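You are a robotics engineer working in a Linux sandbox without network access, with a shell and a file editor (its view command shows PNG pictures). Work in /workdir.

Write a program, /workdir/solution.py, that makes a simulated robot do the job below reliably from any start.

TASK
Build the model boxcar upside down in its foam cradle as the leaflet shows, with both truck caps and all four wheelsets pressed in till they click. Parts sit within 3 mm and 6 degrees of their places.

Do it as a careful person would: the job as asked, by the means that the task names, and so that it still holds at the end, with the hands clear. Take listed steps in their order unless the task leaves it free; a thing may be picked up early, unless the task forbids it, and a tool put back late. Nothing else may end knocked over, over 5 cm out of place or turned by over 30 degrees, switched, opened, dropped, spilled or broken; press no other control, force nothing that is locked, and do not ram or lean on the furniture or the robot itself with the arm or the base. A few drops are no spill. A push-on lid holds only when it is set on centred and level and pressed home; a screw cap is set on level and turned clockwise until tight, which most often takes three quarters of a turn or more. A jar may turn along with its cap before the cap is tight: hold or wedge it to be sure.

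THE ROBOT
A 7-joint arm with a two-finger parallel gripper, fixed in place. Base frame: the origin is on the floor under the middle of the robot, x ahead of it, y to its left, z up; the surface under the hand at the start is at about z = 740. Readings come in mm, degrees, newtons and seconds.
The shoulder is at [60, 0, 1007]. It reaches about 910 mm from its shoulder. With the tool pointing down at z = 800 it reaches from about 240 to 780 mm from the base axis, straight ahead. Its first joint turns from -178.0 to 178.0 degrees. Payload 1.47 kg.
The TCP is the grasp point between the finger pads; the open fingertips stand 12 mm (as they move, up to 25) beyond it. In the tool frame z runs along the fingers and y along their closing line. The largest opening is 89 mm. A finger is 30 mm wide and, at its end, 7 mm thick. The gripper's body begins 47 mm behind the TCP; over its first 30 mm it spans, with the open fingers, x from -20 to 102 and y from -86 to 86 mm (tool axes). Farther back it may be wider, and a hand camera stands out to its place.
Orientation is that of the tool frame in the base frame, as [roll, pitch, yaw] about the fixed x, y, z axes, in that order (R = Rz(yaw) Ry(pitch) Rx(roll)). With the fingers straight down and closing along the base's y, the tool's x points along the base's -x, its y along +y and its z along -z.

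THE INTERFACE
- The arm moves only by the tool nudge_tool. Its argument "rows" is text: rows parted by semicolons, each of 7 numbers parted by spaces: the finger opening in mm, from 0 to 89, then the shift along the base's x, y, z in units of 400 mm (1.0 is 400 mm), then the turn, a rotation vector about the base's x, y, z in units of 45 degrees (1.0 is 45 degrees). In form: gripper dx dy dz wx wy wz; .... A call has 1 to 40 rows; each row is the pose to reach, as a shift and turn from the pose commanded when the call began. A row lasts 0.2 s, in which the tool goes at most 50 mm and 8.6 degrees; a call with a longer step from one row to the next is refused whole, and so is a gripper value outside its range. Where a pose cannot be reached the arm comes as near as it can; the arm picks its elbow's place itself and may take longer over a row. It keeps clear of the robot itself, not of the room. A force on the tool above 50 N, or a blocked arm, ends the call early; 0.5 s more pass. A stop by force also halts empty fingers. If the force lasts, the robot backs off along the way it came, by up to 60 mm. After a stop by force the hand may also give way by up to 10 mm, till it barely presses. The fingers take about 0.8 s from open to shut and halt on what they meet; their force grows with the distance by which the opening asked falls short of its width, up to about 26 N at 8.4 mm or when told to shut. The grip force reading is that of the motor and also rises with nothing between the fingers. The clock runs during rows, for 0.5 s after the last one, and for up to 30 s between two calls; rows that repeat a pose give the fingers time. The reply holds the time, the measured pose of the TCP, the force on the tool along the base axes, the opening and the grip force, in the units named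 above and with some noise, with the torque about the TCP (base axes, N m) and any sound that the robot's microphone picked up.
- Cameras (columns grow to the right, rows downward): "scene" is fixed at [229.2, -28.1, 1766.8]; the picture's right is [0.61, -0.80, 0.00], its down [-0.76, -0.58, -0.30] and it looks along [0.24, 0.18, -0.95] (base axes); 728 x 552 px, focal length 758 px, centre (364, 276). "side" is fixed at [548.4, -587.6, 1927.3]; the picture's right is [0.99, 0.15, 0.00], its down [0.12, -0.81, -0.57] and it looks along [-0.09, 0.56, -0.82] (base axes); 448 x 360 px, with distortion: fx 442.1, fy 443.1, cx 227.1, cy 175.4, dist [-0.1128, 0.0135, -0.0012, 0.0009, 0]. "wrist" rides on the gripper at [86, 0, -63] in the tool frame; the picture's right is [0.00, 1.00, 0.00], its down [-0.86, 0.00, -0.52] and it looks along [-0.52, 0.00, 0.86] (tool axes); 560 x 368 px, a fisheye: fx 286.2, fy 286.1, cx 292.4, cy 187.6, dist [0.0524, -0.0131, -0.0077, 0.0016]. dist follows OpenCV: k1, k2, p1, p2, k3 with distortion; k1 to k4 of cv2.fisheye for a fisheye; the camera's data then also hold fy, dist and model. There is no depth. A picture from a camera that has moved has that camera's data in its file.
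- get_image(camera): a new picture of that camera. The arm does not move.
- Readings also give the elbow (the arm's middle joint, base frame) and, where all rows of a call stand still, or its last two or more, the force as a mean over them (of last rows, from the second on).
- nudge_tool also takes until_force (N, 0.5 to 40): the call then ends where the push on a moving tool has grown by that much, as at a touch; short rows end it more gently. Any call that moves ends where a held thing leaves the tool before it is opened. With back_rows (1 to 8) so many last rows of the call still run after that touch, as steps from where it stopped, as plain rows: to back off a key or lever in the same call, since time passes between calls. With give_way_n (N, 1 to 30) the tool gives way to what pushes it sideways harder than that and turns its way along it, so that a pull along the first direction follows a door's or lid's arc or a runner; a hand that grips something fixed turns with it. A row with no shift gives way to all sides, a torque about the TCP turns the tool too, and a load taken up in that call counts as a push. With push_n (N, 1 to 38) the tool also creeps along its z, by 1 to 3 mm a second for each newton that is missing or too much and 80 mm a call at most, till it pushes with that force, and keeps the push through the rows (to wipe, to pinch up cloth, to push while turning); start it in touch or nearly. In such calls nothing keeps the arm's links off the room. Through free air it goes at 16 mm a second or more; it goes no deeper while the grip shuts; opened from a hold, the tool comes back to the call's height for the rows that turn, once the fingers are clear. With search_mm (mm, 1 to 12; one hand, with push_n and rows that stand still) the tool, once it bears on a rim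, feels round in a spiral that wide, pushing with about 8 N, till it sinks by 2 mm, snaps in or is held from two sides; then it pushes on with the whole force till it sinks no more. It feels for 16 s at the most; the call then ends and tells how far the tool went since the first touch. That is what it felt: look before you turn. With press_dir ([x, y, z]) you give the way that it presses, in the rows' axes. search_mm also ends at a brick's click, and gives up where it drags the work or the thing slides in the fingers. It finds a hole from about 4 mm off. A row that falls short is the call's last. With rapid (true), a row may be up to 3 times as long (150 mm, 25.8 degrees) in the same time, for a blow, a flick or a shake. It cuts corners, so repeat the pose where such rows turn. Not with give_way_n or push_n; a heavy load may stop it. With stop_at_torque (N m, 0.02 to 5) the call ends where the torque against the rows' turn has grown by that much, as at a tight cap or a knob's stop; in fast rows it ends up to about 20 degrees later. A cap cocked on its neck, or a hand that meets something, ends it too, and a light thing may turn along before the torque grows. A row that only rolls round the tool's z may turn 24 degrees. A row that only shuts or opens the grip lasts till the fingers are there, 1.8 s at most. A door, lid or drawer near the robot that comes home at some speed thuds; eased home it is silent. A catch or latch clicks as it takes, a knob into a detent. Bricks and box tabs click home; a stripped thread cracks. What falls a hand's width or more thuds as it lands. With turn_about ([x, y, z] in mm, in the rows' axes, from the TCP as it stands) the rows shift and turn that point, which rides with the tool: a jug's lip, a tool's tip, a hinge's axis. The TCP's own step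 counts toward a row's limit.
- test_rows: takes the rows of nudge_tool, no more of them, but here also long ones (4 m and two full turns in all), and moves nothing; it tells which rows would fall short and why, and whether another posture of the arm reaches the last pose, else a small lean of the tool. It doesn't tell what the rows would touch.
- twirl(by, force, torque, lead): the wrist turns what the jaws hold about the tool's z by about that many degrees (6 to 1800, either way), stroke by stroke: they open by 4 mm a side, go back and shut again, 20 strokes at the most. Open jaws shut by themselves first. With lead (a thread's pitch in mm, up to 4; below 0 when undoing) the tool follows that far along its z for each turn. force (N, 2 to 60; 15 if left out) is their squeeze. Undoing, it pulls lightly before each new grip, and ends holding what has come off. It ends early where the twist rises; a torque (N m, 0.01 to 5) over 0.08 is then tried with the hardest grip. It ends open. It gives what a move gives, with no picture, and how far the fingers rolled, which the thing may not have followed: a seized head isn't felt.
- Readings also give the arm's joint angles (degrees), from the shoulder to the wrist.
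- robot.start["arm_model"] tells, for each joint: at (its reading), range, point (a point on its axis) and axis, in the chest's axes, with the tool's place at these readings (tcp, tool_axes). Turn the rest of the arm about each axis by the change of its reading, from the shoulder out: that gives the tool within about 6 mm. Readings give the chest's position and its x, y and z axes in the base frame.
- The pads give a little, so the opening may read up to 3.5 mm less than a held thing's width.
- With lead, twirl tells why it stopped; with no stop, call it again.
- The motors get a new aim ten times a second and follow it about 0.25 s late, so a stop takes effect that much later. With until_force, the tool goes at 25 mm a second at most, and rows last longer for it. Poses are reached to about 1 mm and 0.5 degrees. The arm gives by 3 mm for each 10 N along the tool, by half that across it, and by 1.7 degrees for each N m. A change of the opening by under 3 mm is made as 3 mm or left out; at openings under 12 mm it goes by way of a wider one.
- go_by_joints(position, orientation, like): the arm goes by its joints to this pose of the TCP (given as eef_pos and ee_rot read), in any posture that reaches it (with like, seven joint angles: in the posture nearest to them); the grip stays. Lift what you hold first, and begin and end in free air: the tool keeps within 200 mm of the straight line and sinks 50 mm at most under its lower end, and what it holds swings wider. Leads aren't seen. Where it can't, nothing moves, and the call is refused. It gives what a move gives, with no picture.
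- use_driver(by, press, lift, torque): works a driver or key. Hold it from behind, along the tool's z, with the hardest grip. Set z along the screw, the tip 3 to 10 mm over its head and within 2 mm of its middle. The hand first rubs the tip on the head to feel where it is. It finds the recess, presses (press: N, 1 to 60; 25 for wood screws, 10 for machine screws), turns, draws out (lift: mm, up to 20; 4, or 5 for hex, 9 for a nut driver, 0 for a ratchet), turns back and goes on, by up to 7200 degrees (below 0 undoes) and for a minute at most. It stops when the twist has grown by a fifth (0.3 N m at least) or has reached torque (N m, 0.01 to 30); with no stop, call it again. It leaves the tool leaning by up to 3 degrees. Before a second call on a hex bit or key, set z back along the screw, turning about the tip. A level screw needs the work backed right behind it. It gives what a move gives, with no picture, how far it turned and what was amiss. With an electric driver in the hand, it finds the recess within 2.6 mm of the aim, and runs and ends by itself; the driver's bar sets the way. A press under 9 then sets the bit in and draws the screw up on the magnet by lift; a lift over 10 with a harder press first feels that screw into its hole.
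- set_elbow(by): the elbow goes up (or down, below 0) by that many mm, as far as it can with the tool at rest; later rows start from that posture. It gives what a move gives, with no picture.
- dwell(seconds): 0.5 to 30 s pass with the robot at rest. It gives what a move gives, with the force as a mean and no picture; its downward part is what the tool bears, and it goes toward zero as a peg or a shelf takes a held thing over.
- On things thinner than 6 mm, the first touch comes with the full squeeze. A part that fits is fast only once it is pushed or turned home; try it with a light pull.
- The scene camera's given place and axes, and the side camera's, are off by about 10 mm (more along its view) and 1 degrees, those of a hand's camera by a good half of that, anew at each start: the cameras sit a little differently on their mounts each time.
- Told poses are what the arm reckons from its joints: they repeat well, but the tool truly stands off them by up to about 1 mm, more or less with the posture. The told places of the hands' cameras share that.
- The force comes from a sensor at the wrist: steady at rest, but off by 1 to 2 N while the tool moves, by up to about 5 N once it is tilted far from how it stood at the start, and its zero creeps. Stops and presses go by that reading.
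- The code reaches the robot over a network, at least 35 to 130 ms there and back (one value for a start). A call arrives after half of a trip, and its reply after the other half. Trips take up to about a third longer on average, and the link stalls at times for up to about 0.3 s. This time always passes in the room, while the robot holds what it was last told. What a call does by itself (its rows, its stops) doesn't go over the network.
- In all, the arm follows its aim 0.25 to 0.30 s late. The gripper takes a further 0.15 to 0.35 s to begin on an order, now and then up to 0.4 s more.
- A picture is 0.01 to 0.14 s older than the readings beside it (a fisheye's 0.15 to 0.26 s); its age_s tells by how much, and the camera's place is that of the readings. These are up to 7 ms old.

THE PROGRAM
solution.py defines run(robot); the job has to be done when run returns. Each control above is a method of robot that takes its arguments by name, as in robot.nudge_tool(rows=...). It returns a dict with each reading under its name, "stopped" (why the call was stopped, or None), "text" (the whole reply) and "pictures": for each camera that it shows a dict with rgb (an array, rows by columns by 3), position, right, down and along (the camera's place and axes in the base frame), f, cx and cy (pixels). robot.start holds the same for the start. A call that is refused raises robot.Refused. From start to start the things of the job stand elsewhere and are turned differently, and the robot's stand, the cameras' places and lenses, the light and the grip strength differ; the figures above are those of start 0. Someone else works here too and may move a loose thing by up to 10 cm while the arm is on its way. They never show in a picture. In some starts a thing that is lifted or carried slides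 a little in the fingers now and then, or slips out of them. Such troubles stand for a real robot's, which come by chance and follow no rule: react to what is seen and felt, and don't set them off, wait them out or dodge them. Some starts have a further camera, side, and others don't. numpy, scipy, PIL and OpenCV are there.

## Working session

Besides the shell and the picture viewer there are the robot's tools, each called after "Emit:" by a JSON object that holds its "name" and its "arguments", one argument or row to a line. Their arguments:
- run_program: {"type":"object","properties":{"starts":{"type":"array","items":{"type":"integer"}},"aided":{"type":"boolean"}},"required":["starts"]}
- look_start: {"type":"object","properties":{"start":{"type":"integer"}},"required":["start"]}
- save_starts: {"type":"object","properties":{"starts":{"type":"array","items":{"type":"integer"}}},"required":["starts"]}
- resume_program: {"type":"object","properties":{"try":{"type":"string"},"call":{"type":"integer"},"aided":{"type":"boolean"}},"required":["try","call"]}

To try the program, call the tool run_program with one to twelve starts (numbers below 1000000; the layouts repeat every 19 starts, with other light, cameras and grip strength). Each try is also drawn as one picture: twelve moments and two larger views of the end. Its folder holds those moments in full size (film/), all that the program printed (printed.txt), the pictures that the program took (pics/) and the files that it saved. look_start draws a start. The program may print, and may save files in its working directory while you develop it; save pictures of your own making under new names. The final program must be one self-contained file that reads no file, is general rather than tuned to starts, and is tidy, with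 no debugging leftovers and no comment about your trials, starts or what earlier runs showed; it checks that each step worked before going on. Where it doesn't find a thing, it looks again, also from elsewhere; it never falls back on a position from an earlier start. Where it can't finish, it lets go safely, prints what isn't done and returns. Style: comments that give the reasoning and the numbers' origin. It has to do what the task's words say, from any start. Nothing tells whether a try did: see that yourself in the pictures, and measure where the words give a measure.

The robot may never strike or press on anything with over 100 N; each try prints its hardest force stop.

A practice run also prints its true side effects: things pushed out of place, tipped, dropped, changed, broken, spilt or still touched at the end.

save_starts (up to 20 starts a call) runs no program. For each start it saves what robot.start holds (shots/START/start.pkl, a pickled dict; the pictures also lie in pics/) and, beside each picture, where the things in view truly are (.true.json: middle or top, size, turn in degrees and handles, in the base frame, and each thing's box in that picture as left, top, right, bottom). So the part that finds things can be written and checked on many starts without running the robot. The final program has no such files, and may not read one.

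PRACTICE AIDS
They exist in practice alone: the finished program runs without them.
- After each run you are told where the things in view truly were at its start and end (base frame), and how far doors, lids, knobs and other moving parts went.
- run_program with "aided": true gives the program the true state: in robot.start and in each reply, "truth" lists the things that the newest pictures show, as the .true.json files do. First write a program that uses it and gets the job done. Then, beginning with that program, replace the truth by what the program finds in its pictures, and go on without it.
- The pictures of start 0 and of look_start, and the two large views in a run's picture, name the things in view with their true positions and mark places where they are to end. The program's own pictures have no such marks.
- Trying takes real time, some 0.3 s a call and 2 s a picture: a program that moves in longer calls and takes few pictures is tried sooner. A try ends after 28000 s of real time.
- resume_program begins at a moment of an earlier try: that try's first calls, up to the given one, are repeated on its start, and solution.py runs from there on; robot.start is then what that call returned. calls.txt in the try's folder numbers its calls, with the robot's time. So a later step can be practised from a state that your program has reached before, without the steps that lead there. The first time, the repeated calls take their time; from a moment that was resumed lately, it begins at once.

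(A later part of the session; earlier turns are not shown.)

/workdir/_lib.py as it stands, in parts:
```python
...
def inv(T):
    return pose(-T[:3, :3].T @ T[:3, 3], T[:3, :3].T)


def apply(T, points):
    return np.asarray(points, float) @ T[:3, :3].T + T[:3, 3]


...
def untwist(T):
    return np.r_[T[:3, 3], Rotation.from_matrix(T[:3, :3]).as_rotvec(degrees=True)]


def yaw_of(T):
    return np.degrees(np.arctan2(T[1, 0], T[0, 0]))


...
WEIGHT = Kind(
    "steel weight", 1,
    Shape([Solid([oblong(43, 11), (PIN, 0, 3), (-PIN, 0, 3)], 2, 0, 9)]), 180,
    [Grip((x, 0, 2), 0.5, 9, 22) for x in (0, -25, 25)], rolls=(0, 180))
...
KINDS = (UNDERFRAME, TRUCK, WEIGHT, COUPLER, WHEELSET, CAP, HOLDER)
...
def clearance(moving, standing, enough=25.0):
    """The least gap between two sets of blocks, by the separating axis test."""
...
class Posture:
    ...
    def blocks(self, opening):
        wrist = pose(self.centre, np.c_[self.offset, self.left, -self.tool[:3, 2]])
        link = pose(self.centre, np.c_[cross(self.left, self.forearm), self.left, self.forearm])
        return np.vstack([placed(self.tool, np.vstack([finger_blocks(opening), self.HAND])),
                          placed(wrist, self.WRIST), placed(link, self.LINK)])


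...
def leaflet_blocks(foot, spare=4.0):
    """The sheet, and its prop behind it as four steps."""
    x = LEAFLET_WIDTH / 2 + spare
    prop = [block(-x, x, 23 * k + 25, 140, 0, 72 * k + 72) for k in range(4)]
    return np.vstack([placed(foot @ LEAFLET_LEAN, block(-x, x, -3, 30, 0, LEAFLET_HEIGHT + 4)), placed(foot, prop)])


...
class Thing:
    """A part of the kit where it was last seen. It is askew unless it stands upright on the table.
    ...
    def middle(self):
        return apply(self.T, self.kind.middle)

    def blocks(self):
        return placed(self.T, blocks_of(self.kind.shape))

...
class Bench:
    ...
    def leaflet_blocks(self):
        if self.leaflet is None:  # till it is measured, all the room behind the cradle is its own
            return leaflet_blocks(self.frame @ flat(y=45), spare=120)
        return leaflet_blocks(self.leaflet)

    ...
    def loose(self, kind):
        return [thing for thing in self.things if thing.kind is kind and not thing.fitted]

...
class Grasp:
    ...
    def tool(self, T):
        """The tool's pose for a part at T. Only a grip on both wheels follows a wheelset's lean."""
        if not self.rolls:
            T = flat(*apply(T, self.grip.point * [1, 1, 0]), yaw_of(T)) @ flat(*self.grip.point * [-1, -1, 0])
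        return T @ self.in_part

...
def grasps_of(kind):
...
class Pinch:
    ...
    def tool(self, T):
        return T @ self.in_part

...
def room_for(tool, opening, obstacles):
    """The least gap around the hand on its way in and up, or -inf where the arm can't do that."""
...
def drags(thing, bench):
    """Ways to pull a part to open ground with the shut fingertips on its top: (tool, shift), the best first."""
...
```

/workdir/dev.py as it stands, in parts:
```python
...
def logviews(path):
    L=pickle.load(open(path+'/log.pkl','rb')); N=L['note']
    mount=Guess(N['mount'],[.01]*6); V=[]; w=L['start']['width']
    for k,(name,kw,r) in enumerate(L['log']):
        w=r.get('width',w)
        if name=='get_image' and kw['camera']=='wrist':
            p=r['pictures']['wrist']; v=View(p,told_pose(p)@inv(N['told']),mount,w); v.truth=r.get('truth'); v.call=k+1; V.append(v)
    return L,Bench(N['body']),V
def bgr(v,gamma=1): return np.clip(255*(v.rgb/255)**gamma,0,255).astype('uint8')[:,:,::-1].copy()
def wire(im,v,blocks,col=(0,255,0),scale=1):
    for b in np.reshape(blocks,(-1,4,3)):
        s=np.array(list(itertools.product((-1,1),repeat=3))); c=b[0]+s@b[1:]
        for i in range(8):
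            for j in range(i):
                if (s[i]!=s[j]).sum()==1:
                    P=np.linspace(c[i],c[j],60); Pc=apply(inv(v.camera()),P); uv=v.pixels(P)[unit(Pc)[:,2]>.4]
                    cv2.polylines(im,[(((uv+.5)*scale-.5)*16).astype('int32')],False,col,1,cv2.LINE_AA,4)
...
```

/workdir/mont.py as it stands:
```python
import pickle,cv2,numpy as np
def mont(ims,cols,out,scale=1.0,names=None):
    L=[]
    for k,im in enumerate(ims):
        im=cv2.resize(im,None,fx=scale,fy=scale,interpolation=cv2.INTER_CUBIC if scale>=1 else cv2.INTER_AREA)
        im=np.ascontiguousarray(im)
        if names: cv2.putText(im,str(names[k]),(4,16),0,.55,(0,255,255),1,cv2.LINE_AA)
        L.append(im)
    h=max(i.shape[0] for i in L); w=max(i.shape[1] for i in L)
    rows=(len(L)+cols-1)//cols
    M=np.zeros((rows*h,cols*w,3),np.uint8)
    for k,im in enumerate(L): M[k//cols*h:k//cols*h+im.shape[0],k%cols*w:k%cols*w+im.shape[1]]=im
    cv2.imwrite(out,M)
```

Emit:
{"name": "run_program", "arguments": {
  "starts": [313,315,323,324,325,326,327,328,329,330,331,332]
}}

```text
start 313: the program ran to its end; ended at 914 s after 504 calls; force stops 0; side effects: none; picture: runs/037_start313/film.png
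truly, at the start (base frame, mm): steel weight middle [215.0, 385.0, 744.0], turned 35.0 degrees; underframe middle [351.0, 184.0, 746.0], turned -46.0 degrees; knuckle coupler middle [295.0, 338.0, 745.0], turned 67.0 degrees; truck frame middle [475.0, 50.0, 748.0], turned 149.0 degrees; knuckle coupler middle [247.0, 497.0, 745.0], turned 60.0 degrees; truck frame middle [709.0, 15.0, 748.0], turned -18.0 degrees; truck cap middle [341.0, 597.0, 745.0], turned 36.0 degrees; wheelset middle [601.0, 153.0, 750.0], turned 27.0 degrees; wheelset middle [768.0, 214.0, 750.0], turned -90.0 degrees; truck cap middle [187.0, 580.0, 745.0], turned -123.0 degrees; wheelset middle [455.0, 170.0, 752.0], turned -163.0 degrees; wheelset middle [559.0, -37.0, 750.0], turned 42.0 degrees; boxcar leaflet middle [554.0, 398.0, 885.0], turned -45.0 degrees; boxcar body middle [460.0, 304.0, 785.0], turned -45.0 degrees; wheelset holder middle [518.0, 119.0, 743.0], turned -45.0 degrees
truly, at the end (base frame, mm): steel weight middle [460.0, 305.0, 808.0], turned 135.0 degrees; underframe middle [460.0, 305.0, 810.0], turned -45.0 degrees; knuckle coupler middle [391.0, 374.0, 813.0], turned 135.0 degrees; truck frame middle [404.0, 361.0, 819.0], turned 133.0 degrees; knuckle coupler middle [530.0, 235.0, 813.0], turned -45.0 degrees; truck frame middle [517.0, 248.0, 819.0], turned 135.0 degrees; truck cap middle [404.0, 361.0, 822.0], turned 22.0 degrees; wheelset middle [391.0, 375.0, 822.0], turned 133.0 degrees; wheelset middle [529.0, 235.0, 822.0], turned -45.0 degrees; truck cap middle [517.0, 248.0, 822.0], turned -171.0 degrees; wheelset middle [504.0, 260.0, 822.0], turned 136.0 degrees; wheelset middle [416.0, 348.0, 822.0], turned 133.0 degrees; boxcar leaflet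 middle [554.0, 398.0, 885.0], turned -45.0 degrees; boxcar body middle [460.0, 305.0, 785.0], turned -45.0 degrees; wheelset holder middle [518.0, 119.0, 743.0], turned -45.0 degrees
The boxcar is built.
cpu 144 calls 504 pics 81

start 315: the program ran to its end; ended at 971 s after 529 calls; force stops 0; side effects: none; picture: runs/037_start315/film.png
truly, at the start (base frame, mm): steel weight middle [415.0, 292.0, 744.0], turned 129.0 degrees; underframe middle [529.0, 123.0, 746.0], turned 160.0 degrees; knuckle coupler middle [432.0, 521.0, 745.0], turned -2.0 degrees; truck frame middle [729.0, 89.0, 748.0], turned -3.0 degrees; knuckle coupler middle [416.0, 437.0, 745.0], turned -151.0 degrees; truck frame middle [843.0, 101.0, 748.0], turned 72.0 degrees; truck cap middle [346.0, 443.0, 745.0], turned 143.0 degrees; wheelset middle [684.0, -72.0, 751.0], turned -12.0 degrees; wheelset middle [904.0, -3.0, 750.0], turned -46.0 degrees; truck cap middle [282.0, 316.0, 745.0], turned -163.0 degrees; wheelset middle [598.0, -25.0, 750.0], turned -6.0 degrees; wheelset middle [779.0, -145.0, 750.0], turned -39.0 degrees; boxcar body middle [601.0, 233.0, 785.0], turned -45.0 degrees; boxcar leaflet middle [701.0, 334.0, 885.0], turned -45.0 degrees
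truly, at the end (base frame, mm): steel weight middle [601.0, 235.0, 808.0], turned 135.0 degrees; underframe middle [601.0, 235.0, 810.0], turned 135.0 degrees; knuckle coupler middle [531.0, 304.0, 813.0], turned 135.0 degrees; truck frame middle [545.0, 291.0, 819.0], turned 136.0 degrees; knuckle coupler middle [671.0, 165.0, 813.0], turned -44.0 degrees; truck frame middle [658.0, 178.0, 819.0], turned 137.0 degrees; truck cap middle [545.0, 291.0, 822.0], turned 122.0 degrees; wheelset middle [532.0, 303.0, 822.0], turned 136.0 degrees; wheelset middle [671.0, 166.0, 822.0], turned -43.0 degrees; truck cap middle [658.0, 178.0, 822.0], turned 157.0 degrees; wheelset middle [558.0, 278.0, 822.0], turned 136.0 degrees; wheelset middle [645.0, 191.0, 822.0], turned -43.0 degrees; boxcar leaflet middle [701.0, 334.0, 885.0], turned -45.0 degrees; boxcar body middle [601.0, 235.0, 785.0], turned -45.0 degrees; wheelset holder middle [701.0, -17.0, 743.0], turned -44.0 degrees
LOST coupler 176
LOST wheelset 477
The boxcar is built.
cpu 178 calls 529 pics 90

start 323: the program ran to its end; ended at 1834 s after 962 calls; force stops 0; side effects: none; picture: runs/037_start323/film.png
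truly, at the start (base frame, mm): steel weight middle [290.0, 265.0, 744.0], turned 55.0 degrees; underframe middle [389.0, 155.0, 746.0], turned -44.0 degrees; knuckle coupler middle [296.0, 353.0, 745.0], turned 63.0 degrees; truck frame middle [711.0, 74.0, 748.0], turned -12.0 degrees; knuckle coupler middle [243.0, 385.0, 745.0], turned 44.0 degrees; truck frame middle [472.0, -42.0, 748.0], turned -61.0 degrees; truck cap middle [416.0, 206.0, 745.0], turned 50.0 degrees; wheelset middle [803.0, 37.0, 750.0], turned 28.0 degrees; wheelset middle [610.0, 55.0, 750.0], turned -15.0 degrees; truck cap middle [347.0, 441.0, 745.0], turned -160.0 degrees; wheelset middle [677.0, -58.0, 750.0], turned 41.0 degrees; wheelset middle [566.0, -132.0, 750.0], turned -158.0 degrees; boxcar body middle [495.0, 198.0, 785.0], turned -45.0 degrees; boxcar leaflet middle [569.0, 304.0, 885.0], turned -44.0 degrees
truly, at the end (base frame, mm): steel weight middle [497.0, 198.0, 808.0], turned 135.0 degrees; underframe middle [496.0, 198.0, 810.0], turned -45.0 degrees; knuckle coupler middle [566.0, 128.0, 813.0], turned -45.0 degrees; truck frame middle [552.0, 142.0, 819.0], turned -45.0 degrees; knuckle coupler middle [426.0, 268.0, 813.0], turned 135.0 degrees; truck frame middle [440.0, 255.0, 819.0], turned -45.0 degrees; truck cap middle [440.0, 255.0, 822.0], turned -37.0 degrees; wheelset middle [565.0, 129.0, 822.0], turned -45.0 degrees; wheelset middle [540.0, 154.0, 822.0], turned -44.0 degrees; truck cap middle [553.0, 142.0, 822.0], turned -154.0 degrees; wheelset middle [452.0, 242.0, 822.0], turned 134.0 degrees; wheelset middle [427.0, 268.0, 822.0], turned 135.0 degrees; boxcar leaflet middle [569.0, 304.0, 885.0], turned -44.0 degrees; boxcar body middle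 [496.0, 198.0, 785.0], turned -45.0 degrees; wheelset holder middle [594.0, -56.0, 743.0], turned -45.0 degrees
LOST truck cap 304
LOST wheelset 802
LOST wheelset 899
The boxcar is built.
cpu 321 calls 962 pics 160

start 324: the program ran to its end; ended at 917 s after 518 calls; force stops 0; side effects: none; picture: runs/037_start324/film.png
truly, at the start (base frame, mm): steel weight middle [318.0, 576.0, 744.0], turned -127.0 degrees; underframe middle [291.0, 287.0, 746.0], turned 162.0 degrees; knuckle coupler middle [69.0, 479.0, 745.0], turned 9.0 degrees; truck frame middle [567.0, 172.0, 748.0], turned 101.0 degrees; knuckle coupler middle [193.0, 568.0, 745.0], turned 155.0 degrees; truck frame middle [431.0, 74.0, 748.0], turned 124.0 degrees; truck cap middle [84.0, 424.0, 745.0], turned -176.0 degrees; wheelset middle [380.0, 136.0, 750.0], turned 16.0 degrees; wheelset middle [543.0, -9.0, 750.0], turned 58.0 degrees; truck cap middle [116.0, 626.0, 745.0], turned -66.0 degrees; wheelset middle [620.0, 54.0, 750.0], turned -150.0 degrees; wheelset middle [517.0, 222.0, 750.0], turned 131.0 degrees; boxcar leaflet middle [542.0, 414.0, 885.0], turned -45.0 degrees; boxcar body middle [389.0, 375.0, 785.0], turned -45.0 degrees; wheelset holder middle [488.0, 120.0, 743.0], turned -45.0 degrees
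truly, at the end (base frame, mm): steel weight middle [390.0, 375.0, 808.0], turned -45.0 degrees; underframe middle [389.0, 376.0, 810.0], turned 135.0 degrees; knuckle coupler middle [320.0, 446.0, 813.0], turned 134.0 degrees; truck frame middle [332.0, 432.0, 819.0], turned 135.0 degrees; knuckle coupler middle [459.0, 306.0, 813.0], turned -45.0 degrees; truck frame middle [446.0, 319.0, 819.0], turned 136.0 degrees; truck cap middle [333.0, 432.0, 822.0], turned 163.0 degrees; wheelset middle [320.0, 445.0, 822.0], turned 135.0 degrees; wheelset middle [345.0, 419.0, 822.0], turned 135.0 degrees; truck cap middle [446.0, 319.0, 822.0], turned -106.0 degrees; wheelset middle [459.0, 307.0, 822.0], turned -45.0 degrees; wheelset middle [433.0, 332.0, 822.0], turned 136.0 degrees; boxcar body middle [389.0, 376.0, 785.0], turned -45.0 degrees; boxcar leaflet middle [542.0, 414.0, 885.0], turned -45.0 degrees; wheelset holder middle [488.0, 120.0, 743.0], turned -45.0 degrees
The boxcar is built.
cpu 148 calls 518 pics 90

start 325: the program ran to its end; ended at 960 s after 521 calls; force stops 0; side effects: none; picture: runs/037_start325/film.png
truly, at the start (base frame, mm): steel weight middle [343.0, 503.0, 744.0], turned 165.0 degrees; underframe middle [276.0, 288.0, 746.0], turned -50.0 degrees; knuckle coupler middle [270.0, 466.0, 745.0], turned -154.0 degrees; truck frame middle [762.0, 106.0, 748.0], turned 103.0 degrees; knuckle coupler middle [171.0, 419.0, 745.0], turned -136.0 degrees; truck frame middle [748.0, -17.0, 748.0], turned 86.0 degrees; truck cap middle [183.0, 284.0, 745.0], turned 168.0 degrees; wheelset middle [508.0, 19.0, 752.0], turned 90.0 degrees; wheelset middle [454.0, 60.0, 750.0], turned -149.0 degrees; truck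 cap middle [128.0, 358.0, 745.0], turned -30.0 degrees; wheelset middle [514.0, -56.0, 752.0], turned -31.0 degrees; wheelset middle [601.0, 17.0, 750.0], turned -169.0 degrees; boxcar leaflet middle [574.0, 306.0, 885.0], turned -47.0 degrees; boxcar body middle [460.0, 233.0, 785.0], turned -45.0 degrees
truly, at the end (base frame, mm): steel weight middle [461.0, 234.0, 808.0], turned 135.0 degrees; underframe middle [461.0, 234.0, 810.0], turned -45.0 degrees; knuckle coupler middle [530.0, 164.0, 813.0], turned -45.0 degrees; truck frame middle [517.0, 177.0, 819.0], turned 135.0 degrees; knuckle coupler middle [390.0, 304.0, 813.0], turned 136.0 degrees; truck frame middle [404.0, 291.0, 819.0], turned 135.0 degrees; truck cap middle [404.0, 291.0, 822.0], turned 139.0 degrees; wheelset middle [416.0, 278.0, 822.0], turned 134.0 degrees; wheelset middle [391.0, 304.0, 822.0], turned -45.0 degrees; truck cap middle [517.0, 177.0, 822.0], turned -85.0 degrees; wheelset middle [504.0, 190.0, 822.0], turned -45.0 degrees; wheelset middle [530.0, 164.0, 822.0], turned 135.0 degrees; boxcar leaflet middle [574.0, 306.0, 885.0], turned -47.0 degrees; boxcar body middle [460.0, 234.0, 785.0], turned -45.0 degrees; wheelset holder middle [570.0, -51.0, 743.0], turned -47.0 degrees
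LOST truck frame 236
The boxcar is built.
cpu 166 calls 521 pics 85

start 326: the program ran to its end; ended at 388 s after 94 calls; force stops 0; side effects: none; picture: runs/037_start326/film.png
truly, at the start (base frame, mm): steel weight middle [416.0, 544.0, 744.0], turned -109.0 degrees; underframe middle [422.0, 193.0, 746.0], turned 138.0 degrees; knuckle coupler middle [317.0, 438.0, 745.0], turned 170.0 degrees; truck frame middle [557.0, 177.0, 748.0], turned 132.0 degrees; knuckle coupler middle [434.0, 295.0, 745.0], turned 97.0 degrees; truck frame middle [739.0, 75.0, 748.0], turned -105.0 degrees; truck cap middle [194.0, 471.0, 745.0], turned 114.0 degrees; wheelset middle [655.0, -80.0, 750.0], turned 140.0 degrees; wheelset middle [786.0, 197.0, 750.0], turned -39.0 degrees; truck cap middle [392.0, 455.0, 745.0], turned -31.0 degrees; wheelset middle [745.0, -36.0, 750.0], turned 68.0 degrees; wheelset middle [880.0, 111.0, 750.0], turned 32.0 degrees; coach bolt middle [29.0, 685.0, 1109.0], turned -18.0 degrees; hinge middle [218.0, 764.0, 1101.0], turned -37.0 degrees
truly, at the end (base frame, mm): steel weight middle [416.0, 544.0, 744.0], turned -109.0 degrees; underframe middle [422.0, 193.0, 746.0], turned 138.0 degrees; knuckle coupler middle [317.0, 438.0, 745.0], turned 170.0 degrees; truck frame middle [557.0, 177.0, 748.0], turned 132.0 degrees; knuckle coupler middle [434.0, 295.0, 745.0], turned 97.0 degrees; truck frame middle [739.0, 75.0, 748.0], turned -105.0 degrees; truck cap middle [194.0, 471.0, 745.0], turned 114.0 degrees; wheelset middle [655.0, -80.0, 750.0], turned 140.0 degrees; wheelset middle [786.0, 197.0, 750.0], turned -39.0 degrees; truck cap middle [392.0, 455.0, 745.0], turned -31.0 degrees;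 wheelset middle [745.0, -36.0, 750.0], turned 68.0 degrees; wheelset middle [880.0, 111.0, 750.0], turned 32.0 degrees; boxcar body middle [530.0, 304.0, 785.0], turned -45.0 degrees; boxcar leaflet middle [627.0, 396.0, 885.0], turned -45.0 degrees; wheelset holder middle [629.0, 50.0, 743.0], turned -45.0 degrees
Stopped: the steel weight would not go home.
Not done: steel weight, underframe, coupler at the left end, coupler at the right end, truck frame at the left end, truck frame at the right end, truck cap at the left end, truck cap at the right end, wheelset at the left end, wheelset at the left end, wheelset at the right end, wheelset at the right end.
cpu 313 calls 94 pics 27

start 327: the program ran to its end; ended at 861 s after 479 calls; force stops 0; side effects: none; picture: runs/037_start327/film.png
truly, at the start (base frame, mm): steel weight middle [240.0, 423.0, 744.0], turned -42.0 degrees; underframe middle [375.0, 251.0, 746.0], turned -52.0 degrees; knuckle coupler middle [347.0, 184.0, 745.0], turned 148.0 degrees; truck frame middle [759.0, -90.0, 748.0], turned 43.0 degrees; knuckle coupler middle [362.0, 391.0, 745.0], turned 115.0 degrees; truck frame middle [547.0, -43.0, 748.0], turned -149.0 degrees; truck cap middle [282.0, 462.0, 745.0], turned -96.0 degrees; wheelset middle [509.0, 98.0, 750.0], turned 77.0 degrees; wheelset middle [485.0, 31.0, 750.0], turned 77.0 degrees; truck cap middle [374.0, 487.0, 745.0], turned -47.0 degrees; wheelset middle [716.0, -155.0, 750.0], turned 125.0 degrees; wheelset middle [789.0, 121.0, 750.0], turned -173.0 degrees; boxcar body middle [530.0, 233.0, 785.0], turned -45.0 degrees; wheelset holder middle [629.0, -21.0, 743.0], turned -45.0 degrees; boxcar leaflet middle [630.0, 334.0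, 885.0], turned -45.0 degrees
truly, at the end (base frame, mm): steel weight middle [531.0, 235.0, 808.0], turned -45.0 degrees; underframe middle [531.0, 234.0, 810.0], turned -45.0 degrees; knuckle coupler middle [461.0, 304.0, 813.0], turned 135.0 degrees; truck frame middle [587.0, 178.0, 819.0], turned 133.0 degrees; knuckle coupler middle [601.0, 165.0, 813.0], turned -45.0 degrees; truck frame middle [474.0, 291.0, 819.0], turned -47.0 degrees; truck cap middle [587.0, 178.0, 822.0], turned -168.0 degrees; wheelset middle [575.0, 191.0, 822.0], turned 134.0 degrees; wheelset middle [486.0, 278.0, 822.0], turned 133.0 degrees; truck cap middle [474.0, 291.0, 822.0], turned -62.0 degrees; wheelset middle [462.0, 304.0, 822.0], turned 133.0 degrees; wheelset middle [600.0, 165.0, 822.0], turned 133.0 degrees; boxcar leaflet middle [630.0, 334.0, 885.0], turned -45.0 degrees; boxcar body middle [531.0, 234.0, 785.0], turned -45.0 degrees; wheelset holder middle [629.0, -21.0, 743.0], turned -45.0 degrees
The boxcar is built.
cpu 143 calls 479 pics 82

start 328: the program ran to its end; ended at 852 s after 483 calls; force stops 0; side effects: none; picture: runs/037_start328/film.png
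truly, at the start (base frame, mm): steel weight middle [597.0, 409.0, 744.0], turned -87.0 degrees; underframe middle [372.0, 210.0, 746.0], turned 78.0 degrees; knuckle coupler middle [425.0, 54.0, 745.0], turned 131.0 degrees; truck frame middle [635.0, -291.0, 748.0], turned 101.0 degrees; knuckle coupler middle [457.0, 135.0, 745.0], turned -121.0 degrees; truck frame middle [534.0, -162.0, 748.0], turned 113.0 degrees; truck cap middle [419.0, 368.0, 745.0], turned -22.0 degrees; wheelset middle [421.0, -154.0, 752.0], turned -102.0 degrees; wheelset middle [368.0, -64.0, 750.0], turned 39.0 degrees; truck cap middle [405.0, 430.0, 745.0], turned 174.0 degrees; wheelset middle [519.0, -283.0, 750.0], turned 98.0 degrees; wheelset middle [668.0, -201.0, 750.0], turned 44.0 degrees; coach bolt middle [455.0, 713.0, 1109.0], turned -63.0 degrees; hinge middle [645.0, 635.0, 1101.0], turned -82.0 degrees
truly, at the end (base frame, mm): steel weight middle [541.0, 91.0, 808.0], turned -90.0 degrees; underframe middle [540.0, 91.0, 810.0], turned 90.0 degrees; knuckle coupler middle [540.0, 189.0, 813.0], turned 90.0 degrees; truck frame middle [541.0, 11.0, 819.0], turned 90.0 degrees; knuckle coupler middle [541.0, -8.0, 813.0], turned -90.0 degrees; truck frame middle [540.0, 170.0, 819.0], turned 90.0 degrees; truck cap middle [540.0, 171.0, 822.0], turned -53.0 degrees; wheelset middle [540.0, 188.0, 822.0], turned -90.0 degrees; wheelset middle [540.0, 152.0, 822.0], turned 90.0 degrees; truck cap middle [541.0, 11.0, 822.0], turned 159.0 degrees; wheelset middle [541.0, 29.0, 822.0], turned 91.0 degrees; wheelset middle [541.0, -7.0, 822.0], turned 90.0 degrees; boxcar leaflet middle [664.0, 62.0, 885.0], turned -89.0 degrees; boxcar body middle [540.0, 91.0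, 785.0], turned -90.0 degrees; wheelset holder middle [437.0, -158.0, 743.0], turned -89.0 degrees
The boxcar is built.
cpu 148 calls 483 pics 85

start 329: the program ran to its end; ended at 847 s after 451 calls; force stops 0; side effects: none; picture: runs/037_start329/film.png
truly, at the start (base frame, mm): steel weight middle [296.0, 554.0, 744.0], turned -89.0 degrees; underframe middle [274.0, 225.0, 746.0], turned 136.0 degrees; knuckle coupler middle [322.0, 262.0, 745.0], turned -51.0 degrees; truck frame middle [697.0, -10.0, 748.0], turned -45.0 degrees; knuckle coupler middle [235.0, 422.0, 745.0], turned -156.0 degrees; truck frame middle [556.0, 138.0, 748.0], turned 168.0 degrees; truck cap middle [154.0, 474.0, 745.0], turned -157.0 degrees; wheelset middle [686.0, 107.0, 750.0], turned 0.0 degrees; wheelset middle [595.0, -19.0, 750.0], turned 111.0 degrees; truck cap middle [386.0, 61.0, 745.0], turned 55.0 degrees; wheelset middle [482.0, -40.0, 750.0], turned 107.0 degrees; wheelset middle [416.0, 118.0, 752.0], turned -129.0 degrees; boxcar body middle [424.0, 269.0, 785.0], turned -45.0 degrees; boxcar leaflet middle [516.0, 368.0, 885.0], turned -44.0 degrees; wheelset holder middle [477.0, 65.0, 743.0], turned -45.0 degrees
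truly, at the end (base frame, mm): steel weight middle [425.0, 269.0, 808.0], turned 135.0 degrees; underframe middle [425.0, 269.0, 810.0], turned 135.0 degrees; knuckle coupler middle [495.0, 200.0, 813.0], turned -45.0 degrees; truck frame middle [482.0, 213.0, 819.0], turned 136.0 degrees; knuckle coupler middle [355.0, 339.0, 813.0], turned 135.0 degrees; truck frame middle [368.0, 326.0, 819.0], turned -43.0 degrees; truck cap middle [482.0, 213.0, 822.0], turned 127.0 degrees; wheelset middle [469.0, 225.0, 822.0], turned -44.0 degrees; wheelset middle [381.0, 314.0, 822.0], turned 136.0 degrees; truck cap middle [368.0, 326.0, 822.0], turned 84.0 degrees; wheelset middle [355.0, 338.0, 822.0], turned -43.0 degrees; wheelset middle [495.0, 200.0, 822.0], turned -44.0 degrees; boxcar leaflet middle [516.0, 368.0, 885.0], turned -44.0 degrees; boxcar body middle [425.0, 269.0, 785.0], turned -45.0 degrees; wheelset holder middle [477.0, 65.0, 743.0], turned -45.0 degrees
LOST wheelset 324
The boxcar is built.
cpu 150 calls 451 pics 74

start 330: the program ran to its end; ended at 938 s after 524 calls; force stops 0; side effects: none; picture: runs/037_start330/film.png
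truly, at the start (base frame, mm): steel weight middle [320.0, 397.0, 744.0], turned 142.0 degrees; underframe middle [438.0, 110.0, 746.0], turned 138.0 degrees; knuckle coupler middle [318.0, 226.0, 745.0], turned 26.0 degrees; truck frame middle [643.0, 10.0, 748.0], turned 59.0 degrees; knuckle coupler middle [282.0, 310.0, 745.0], turned -57.0 degrees; truck frame middle [867.0, 38.0, 748.0], turned 157.0 degrees; truck cap middle [231.0, 198.0, 745.0], turned -161.0 degrees; wheelset middle [431.0, 10.0, 750.0], turned 96.0 degrees; wheelset middle [726.0, -44.0, 750.0], turned -101.0 degrees; truck cap middle [393.0, 324.0, 745.0], turned -1.0 degrees; wheelset middle [763.0, -4.0, 750.0], turned 31.0 degrees; wheelset middle [585.0, -150.0, 750.0], turned -136.0 degrees; hinge middle [218.0, 623.0, 1101.0], turned -37.0 degrees; coach bolt middle [29.0, 544.0, 1109.0], turned -18.0 degrees
truly, at the end (base frame, mm): steel weight middle [531.0, 164.0, 808.0], turned 135.0 degrees; underframe middle [530.0, 164.0, 810.0], turned 135.0 degrees; knuckle coupler middle [600.0, 94.0, 813.0], turned -45.0 degrees; truck frame middle [474.0, 220.0, 819.0], turned 136.0 degrees; knuckle coupler middle [461.0, 234.0, 813.0], turned 135.0 degrees; truck frame middle [587.0, 108.0, 819.0], turned 136.0 degrees; truck cap middle [474.0, 220.0, 822.0], turned -175.0 degrees; wheelset middle [487.0, 208.0, 822.0], turned 136.0 degrees; wheelset middle [462.0, 233.0, 822.0], turned -44.0 degrees; truck cap middle [587.0, 107.0, 822.0], turned 178.0 degrees; wheelset middle [600.0, 95.0, 822.0], turned -44.0 degrees; wheelset middle [574.0, 120.0, 822.0], turned -44.0 degrees; boxcar leaflet middle [611.0, 263.0, 885.0], turned -44.0 degrees; boxcar body middle [531.0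, 164.0, 785.0], turned -45.0 degrees; wheelset holder middle [629.0, -92.0, 743.0], turned -45.0 degrees
The boxcar is built.
cpu 159 calls 524 pics 92

start 331: the program ran to its end; ended at 990 s after 532 calls; force stops 0; side effects: none; picture: runs/037_start331/film.png
truly, at the start (base frame, mm): steel weight middle [297.0, 341.0, 744.0], turned -129.0 degrees; underframe middle [326.0, 132.0, 746.0], turned -34.0 degrees; knuckle coupler middle [186.0, 295.0, 745.0], turned 41.0 degrees; truck frame middle [603.0, 83.0, 748.0], turned -61.0 degrees; knuckle coupler middle [361.0, 346.0, 745.0], turned -132.0 degrees; truck frame middle [757.0, 146.0, 748.0], turned -142.0 degrees; truck cap middle [453.0, 137.0, 745.0], turned 109.0 degrees; wheelset middle [626.0, -151.0, 750.0], turned 58.0 degrees; wheelset middle [498.0, 94.0, 750.0], turned -70.0 degrees; truck cap middle [168.0, 344.0, 745.0], turned -175.0 degrees; wheelset middle [723.0, -12.0, 750.0], turned -89.0 degrees; wheelset middle [675.0, -15.0, 751.0], turned 68.0 degrees; wheelset holder middle [559.0, -21.0, 743.0], turned -45.0 degrees; boxcar body middle [460.0, 233.0, 785.0], turned -45.0 degrees
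truly, at the end (base frame, mm): steel weight middle [460.0, 233.0, 808.0], turned -45.0 degrees; underframe middle [460.0, 234.0, 810.0], turned -45.0 degrees; knuckle coupler middle [391.0, 304.0, 813.0], turned 134.0 degrees; truck frame middle [404.0, 290.0, 819.0], turned 134.0 degrees; knuckle coupler middle [530.0, 164.0, 813.0], turned -45.0 degrees; truck frame middle [516.0, 177.0, 819.0], turned -44.0 degrees; truck cap middle [517.0, 177.0, 822.0], turned -176.0 degrees; wheelset middle [417.0, 277.0, 822.0], turned 134.0 degrees; wheelset middle [391.0, 303.0, 822.0], turned 134.0 degrees; truck cap middle [404.0, 290.0, 822.0], turned 146.0 degrees; wheelset middle [529.0, 165.0, 822.0], turned -44.0 degrees; wheelset middle [503.0, 190.0, 822.0], turned -44.0 degrees; boxcar leaflet middle [526.0, 358.0, 885.0], turned -44.0 degrees; boxcar body middle [460.0, 234.0, 785.0], turned -45.0 degrees; wheelset holder middle [559.0, -21.0, 743.0], turned -45.0 degrees
The boxcar is built.
cpu 179 calls 532 pics 91

start 332: the program ran to its end; ended at 968 s after 525 calls; force stops 0; side effects: none; picture: runs/037_start332/film.png
truly, at the start (base frame, mm): steel weight middle [215.0, 385.0, 744.0], turned 35.0 degrees; underframe middle [351.0, 184.0, 746.0], turned -46.0 degrees; knuckle coupler middle [295.0, 339.0, 745.0], turned 67.0 degrees; truck frame middle [475.0, 50.0, 748.0], turned 149.0 degrees; knuckle coupler middle [247.0, 497.0, 745.0], turned 60.0 degrees; truck frame middle [709.0, 16.0, 748.0], turned -18.0 degrees; truck cap middle [341.0, 598.0, 745.0], turned 36.0 degrees; wheelset middle [601.0, 153.0, 750.0], turned 27.0 degrees; wheelset middle [768.0, 214.0, 750.0], turned -90.0 degrees; truck cap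 middle [187.0, 580.0, 745.0], turned -123.0 degrees; wheelset middle [455.0, 170.0, 752.0], turned -163.0 degrees; wheelset middle [559.0, -37.0, 750.0], turned 42.0 degrees; boxcar leaflet middle [554.0, 398.0, 885.0], turned -44.0 degrees; boxcar body middle [460.0, 304.0, 785.0], turned -45.0 degrees
truly, at the end (base frame, mm): steel weight middle [460.0, 305.0, 808.0], turned 135.0 degrees; underframe middle [460.0, 305.0, 810.0], turned -45.0 degrees; knuckle coupler middle [391.0, 375.0, 813.0], turned 134.0 degrees; truck frame middle [404.0, 361.0, 819.0], turned 133.0 degrees; knuckle coupler middle [530.0, 235.0, 813.0], turned -45.0 degrees; truck frame middle [517.0, 248.0, 819.0], turned 135.0 degrees; truck cap middle [404.0, 361.0, 822.0], turned 22.0 degrees; wheelset middle [391.0, 374.0, 822.0], turned 133.0 degrees; wheelset middle [529.0, 235.0, 822.0], turned -45.0 degrees; truck cap middle [517.0, 248.0, 822.0], turned -167.0 degrees; wheelset middle [504.0, 261.0, 822.0], turned -45.0 degrees; wheelset middle [416.0, 348.0, 822.0], turned 133.0 degrees; boxcar leaflet middle [554.0, 398.0, 885.0], turned -44.0 degrees; boxcar body middle [460.0, 305.0, 785.0], turned -45.0 degrees; wheelset holder middle [517.0, 119.0, 743.0], turned -45.0 degrees
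The boxcar is built.
cpu 157 calls 525 pics 87
```

```bash
cd /workdir; cut -c1-220 runs/037_start326/dev.txt | head -50; cat t_log.py; python t_log.py runs/037_start326 "range(1,50)" | cut -c1-200
```

```text
41 things [('underfr', 0.71), ('truck f', 0.81), ('truck f', 0.81), ('coupler', 0.85), ('coupler', 0.84), ('wheelse', 0.59), ('steel w', 0.73), ('wheelse', 0.74), ('wheelse', 0.74), ('wheelse', 0.73), ('wheelse', 0.69), 
41 no way steel weight
44 search steel weight [-252.7    89.99] [0.87]
44 no way steel weight
47 search steel weight [-252.77   88.93] [0.88]
47 no way steel weight
50 search steel weight [-252.77   88.93] [0.88]
50 no way steel weight
53 search steel weight [-252.77   88.93] [0.88]
53 no way steel weight
56 search steel weight [-252.77   88.93] [0.88]
56 no way steel weight
59 search steel weight [-252.77   88.93] [0.88]
59 no way steel weight
61 search steel weight [-252.77   88.93] [0.88]
61 no way steel weight
64 search steel weight [-252.77   88.93] [0.88]
64 no way steel weight
67 search steel weight [-252.77   88.93] [0.88]
67 no way steel weight
70 search steel weight [-252.77   88.93] [0.88]
70 no way steel weight
73 search steel weight [-252.77   88.93] [0.88]
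73 no way steel weight
76 search steel weight [-252.77   88.93] [0.88]
76 no way steel weight
79 search steel weight [-252.77   88.93] [0.88]
79 no way steel weight
82 search steel weight [-252.77   88.93] [0.88]
82 no way steel weight
85 search steel weight [-252.77   88.93] [0.88]
85 no way steel weight
88 search steel weight [-252.77   88.93] [0.88]
88 no way steel weight
91 search steel weight [-252.77   88.93] [0.88]
91 no way steel weight
from dev import *
import pickle
L=pickle.load(open(sys.argv[1]+'/log.pkl','rb')); F=L['note']['body']@flat(z=-BODY_HEIGHT)
for i in eval(sys.argv[2]):
    n,kw,r=L['log'][i-1]
    if n in('test_rows',): 
        print(i,n,r['text'][:110].replace('\n',' ')); continue
    if n=='get_image': print(i,n); continue
    T=pose(r['eef_pos'],Rotation.from_euler('xyz',r['ee_rot'],degrees=True).as_matrix()); P=Posture(T)
    print(i,n[:5],{k:(v if k!='rows' else v.count(';')+1) for k,v in kw.items()},'at',apply(inv(F),T[:3,3]).round(),'tilt %.0f'%np.degrees(np.arccos(-T[2,2])),'w',r['width'],'F',np.round(r['contact_force']),'el',apply(inv(F),np.array(r['elbow'])).round(),'J',np.round(r['joint angles']).astype(int).tolist(),(r['stopped'] or '')[:90],r.get('heard') or '')
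1 nudge {'rows': 16, 'until_force': 5} at [-381. -290.  345.] tilt 0 w 88.7 F [-0.  0. -0.] el [ -74. -585.  559.] J [92, -21, -2, 119, 0, 82, -89]  
2 nudge {'rows': 16, 'until_force': 5} at [-351. -289.  345.] tilt 0 w 88.7 F [0. 0. 0.] el [ -60. -599.  555.] J [91, -25, -3, 122, -1, 83, -92]  
3 nudge {'rows': 16, 'until_force': 5} at [-321. -289.  345.] tilt 0 w 88.7 F [-0.  0. -0.] el [ -47. -613.  549.] J [90, -29, -5, 125, -2, 84, -94]  
4 nudge {'rows': 15, 'until_force': 5} at [-291. -288.  345.] tilt 0 w 88.7 F [ 0. -0.  0.] el [ -35. -626.  542.] J [88, -32, -7, 127, -4, 85, -97]  
5 nudge {'rows': 16, 'until_force': 5} at [-261. -288.  345.] tilt 0 w 88.7 F [ 0.  0. -0.] el [ -25. -639.  535.] J [87, -36, -9, 129, -5, 87, -100]  
6 nudge {'rows': 16, 'until_force': 5} at [-231. -288.  345.] tilt 0 w 88.7 F [-0.  0. -0.] el [ -13. -648.  527.] J [87, -39, -12, 130, -8, 88, -102]  
7 set_e {'by': 100} at [-231. -288.  345.] tilt 0 w 88.7 F [0. 0. 0.] el [ -14. -648.  527.] J [87, -39, -12, 130, -8, 88, -102]  
8 test_rows every row is in reach
9 nudge {'rows': 22} at [ -4. -76. 235.] tilt 20 w 88.7 F [-0.  0. -0.] el [ -99. -549.  564.] J [50, -10, -20, 133, 3, 38, -17]  
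10 nudge {'rows': 3} at [ -4. -76. 235.] tilt 20 w 88.7 F [-0.  0. -0.] el [ -99. -549.  564.] J [50, -10, -20, 133, 3, 38, -17]  
11 get_image
12 test_rows every row is in reach
13 nudge {'rows': 13} at [-50. -21. 165.] tilt 20 w 88.7 F [ 0.  0. -0.] el [-121. -449.  548.] J [53, 9, -10, 121, -23, 42, 74]  
14 get_image
15 test_rows every row is in reach
16 nudge {'rows': 22} at [ 52. -22. 165.] tilt 20 w 88.7 F [ 0.  0. -0.] el [ -59. -421.  530.] J [20, 18, 0, 106, 24, 56, -98]  
17 get_image
18 test_rows every row is in reach
19 nudge {'rows': 3} at [ 52. -22. 165.] tilt 20 w 0.0 F [ 0.  0. -0.] el [ -59. -421.  530.] J [20, 18, 0, 106, 24, 56, -98]  
20 nudge {'rows': 11} at [ -0.   0. 100.] tilt 0 w 0.0 F [-0.  0. -0.] el [ -78. -379.  509.] J [32, 25, 2, 105, -1, 50, -101]  
21 nudge {'rows': 22, 'until_force': 2.0} at [-0. -0. 88.] tilt 0 w 0.0 F [-0.  0.  0.] el [ -78. -375.  506.] J [32, 26, 2, 105, -1, 48, -101] stopped in row 15: the force on the tool changed by as m
22 nudge {'rows': 3} at [ -0.  -0. 118.] tilt 0 w 0.0 F [-0.  0. -0.] el [ -80. -386.  514.] J [31, 24, 2, 104, -1, 52, -101]  
23 nudge {'rows': 3} at [ -0.  -0. 118.] tilt 0 w 88.7 F [-0.  0.  0.] el [ -80. -386.  514.] J [31, 24, 2, 104, -1, 52, -101]  
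24 test_rows every row is in reach
25 nudge {'rows': 13} at [-232.   10.  170.] tilt 32 w 88.7 F [ 0.  0. -0.] el [-119. -446.  547.] J [36, 10, 18, 125, 39, 23, -86]  
26 get_image
27 test_rows every row is in reach
28 nudge {'rows': 7} at [-234. -133.  186.] tilt 20 w 88.7 F [0. 0. 0.] el [-136. -561.  564.] J [37, -13, 18, 141, 30, 42, -73]  
29 get_image
30 test_rows every row is in reach
31 nudge {'rows': 8} at [ -44. -144.  185.] tilt 20 w 88.7 F [ 0.  0. -0.] el [-119. -549.  565.] J [25, -10, 1, 138, 26, 52, -97]  
32 get_image
33 test_rows every row is in reach
34 nudge {'rows': 9} at [ 155. -145.  186.] tilt 20 w 88.7 F [-0.  0. -0.] el [ -57. -470.  548.] J [13, 9, -11, 114, 24, 65, -116]  
35 get_image
36 test_rows every row is in reach
37 nudge {'rows': 9} at [ 355. -135.  186.] tilt 20 w 88.7 F [ 0.  0. -0.] el [  66. -396.  445.] J [-2, 43, -15, 63, 27, 86, -125]  
38 get_image
39 test_rows every row is in reach
40 nudge {'rows': 7} at [339.  15. 181.] tilt 23 w 88.7 F [ 0.  0. -0.] el [  59. -356.  410.] J [4, 51, -9, 53, 31, 71, -120]  
41 get_image
42 test_rows every row is in reach
43 nudge {'rows': 20} at [-222.   47.  166.] tilt 20 w 88.7 F [ 0.  0. -0.] el [-148. -410.  529.] J [60, 18, -8, 110, 19, 35, -40]  
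44 get_image
45 test_rows every row is in reach
46 nudge {'rows': 3} at [-222.   46.  166.] tilt 20 w 88.7 F [0. 0. 0.] el [-147. -411.  530.] J [60, 18, -8, 110, 19, 35, -40]  
47 get_image
48 test_rows every row is in reach
49 nudge {'rows': 3} at [-222.   46.  166.] tilt 20 w 88.7 F [ 0.  0. -0.] el [-147. -411.  530.] J [60, 18, -8, 110, 19, 35, -40]  
```

View /workdir/runs/037_start326/film.png

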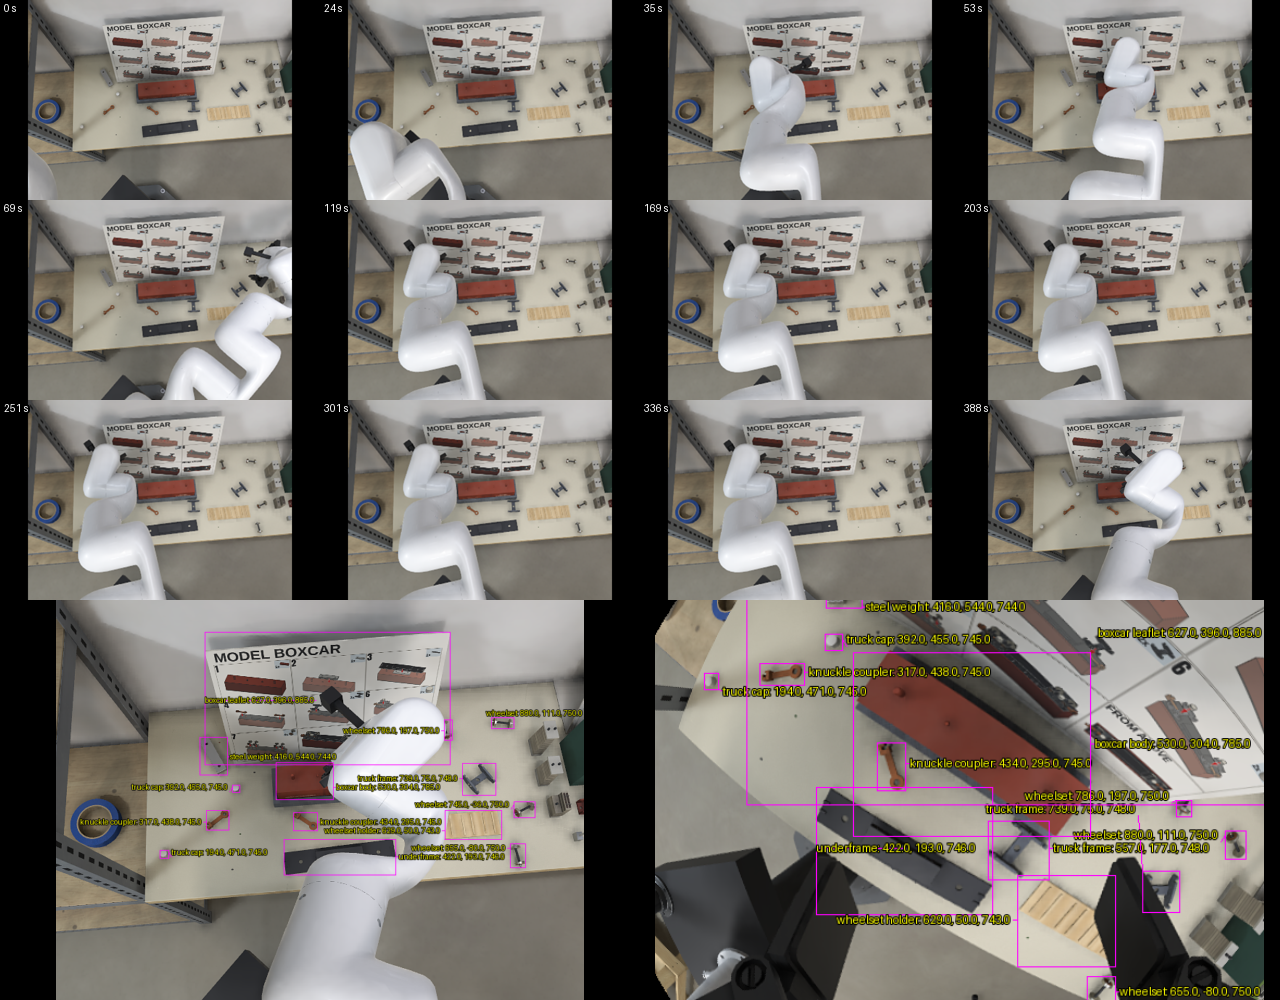

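```bash
cd /workdir && cat > t_326.py <<'E'
from dev import *
import _lib,time
_lib.dbg=lambda *a:None
L,b,V=logviews('runs/037_start326'); N=L['note']; b.leaflet=N['leaflet']
K={k.name:k for k in KINDS}
c,th=N['states'][-1]
b.things=[Thing(K[n],T,s,f) for n,T,s,f in th]
F=inv(b.frame)
print('leaflet',untwist(F@b.leaflet))
for t in b.things: print(t.kind.name,apply(F,t.middle()),round(yaw_of(F@t.T)))
w=b.loose(WEIGHT)[0]; obs=b.blocks(without=[w])
print('gap to leaflet',clearance(w.blocks(),b.leaflet_blocks(),99))
R=sorted(((room_for(g.tool(w.T),g.span+6,obs),str(g),g.grip.point[0],round(g.cost)) for g in grasps_of(WEIGHT)),reverse=True)
for r in R[:8]: print(r)
t=time.time(); print(len(list(itertools.islice(drags(w,b),6))),time.time()-t)
v=[v for v in V if v.call==44][0]; im=cv2.resize(bgr(v),None,fx=2,fy=2); wire(im,v,b.leaflet_blocks(),scale=2); wire(im,v,w.blocks(),(0,0,255),2); cv2.imwrite('v/a.png',im)
E
python t_326.py
```

```text
leaflet [ 4. 66.  0.  0.  0.  0.]
underframe [   2.06 -155.26    6.5 ] 3
truck frame [108.78 -70.86   8.  ] -3
truck frame [310.16 -13.52   8.  ] 120
coupler [-245.42  -55.61    5.  ] -145
coupler [-61.83 -73.8    5.  ] 142
wheelset holder [ 282.23 -109.43    3.5 ] 0
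steel weight [-251.18   89.72    4.5 ] 116
wheelset [ 359.48 -183.11   10.5 ] 6
wheelset [256.95 106.09  10.5 ] 7
wheelset [391.95 -88.29  10.5 ] 113
wheelset [383.82 111.37  10.5 ] 78
truck cap [-204.65    9.23    5.35] 0
truck cap [-355.04 -119.62    5.35] 0
gap to leaflet 14.49903741744231
(np.float64(-1.035740717297493), 'w22 turn 0 tilt 12 slide -12 skew -15', np.float64(-25.0), 183)
(np.float64(-1.1449798322799438), 'w22 turn 180 tilt -12 slide 12 skew -30', np.float64(-25.0), 213)
(np.float64(-1.1449798322799438), 'w22 turn 0 tilt 12 slide -12 skew -30', np.float64(-25.0), 213)
(np.float64(-1.2015511826263037), 'w22 turn 180 tilt 0 slide 12 skew -30', np.float64(-25.0), 184)
(np.float64(-1.2015511826263037), 'w22 turn 0 tilt 0 slide -12 skew -30', np.float64(-25.0), 184)
(np.float64(-1.3638705321796465), 'w22 turn 180 tilt -12 slide 9 skew -30', np.float64(-25.0), 198)
(np.float64(-1.3638705321796465), 'w22 turn 0 tilt 12 slide -9 skew -30', np.float64(-25.0), 198)
(np.float64(-1.655724798712697), 'w22 turn 180 tilt -12 slide 5 skew -30', np.float64(-25.0), 182)
0 8.339001178741455
```

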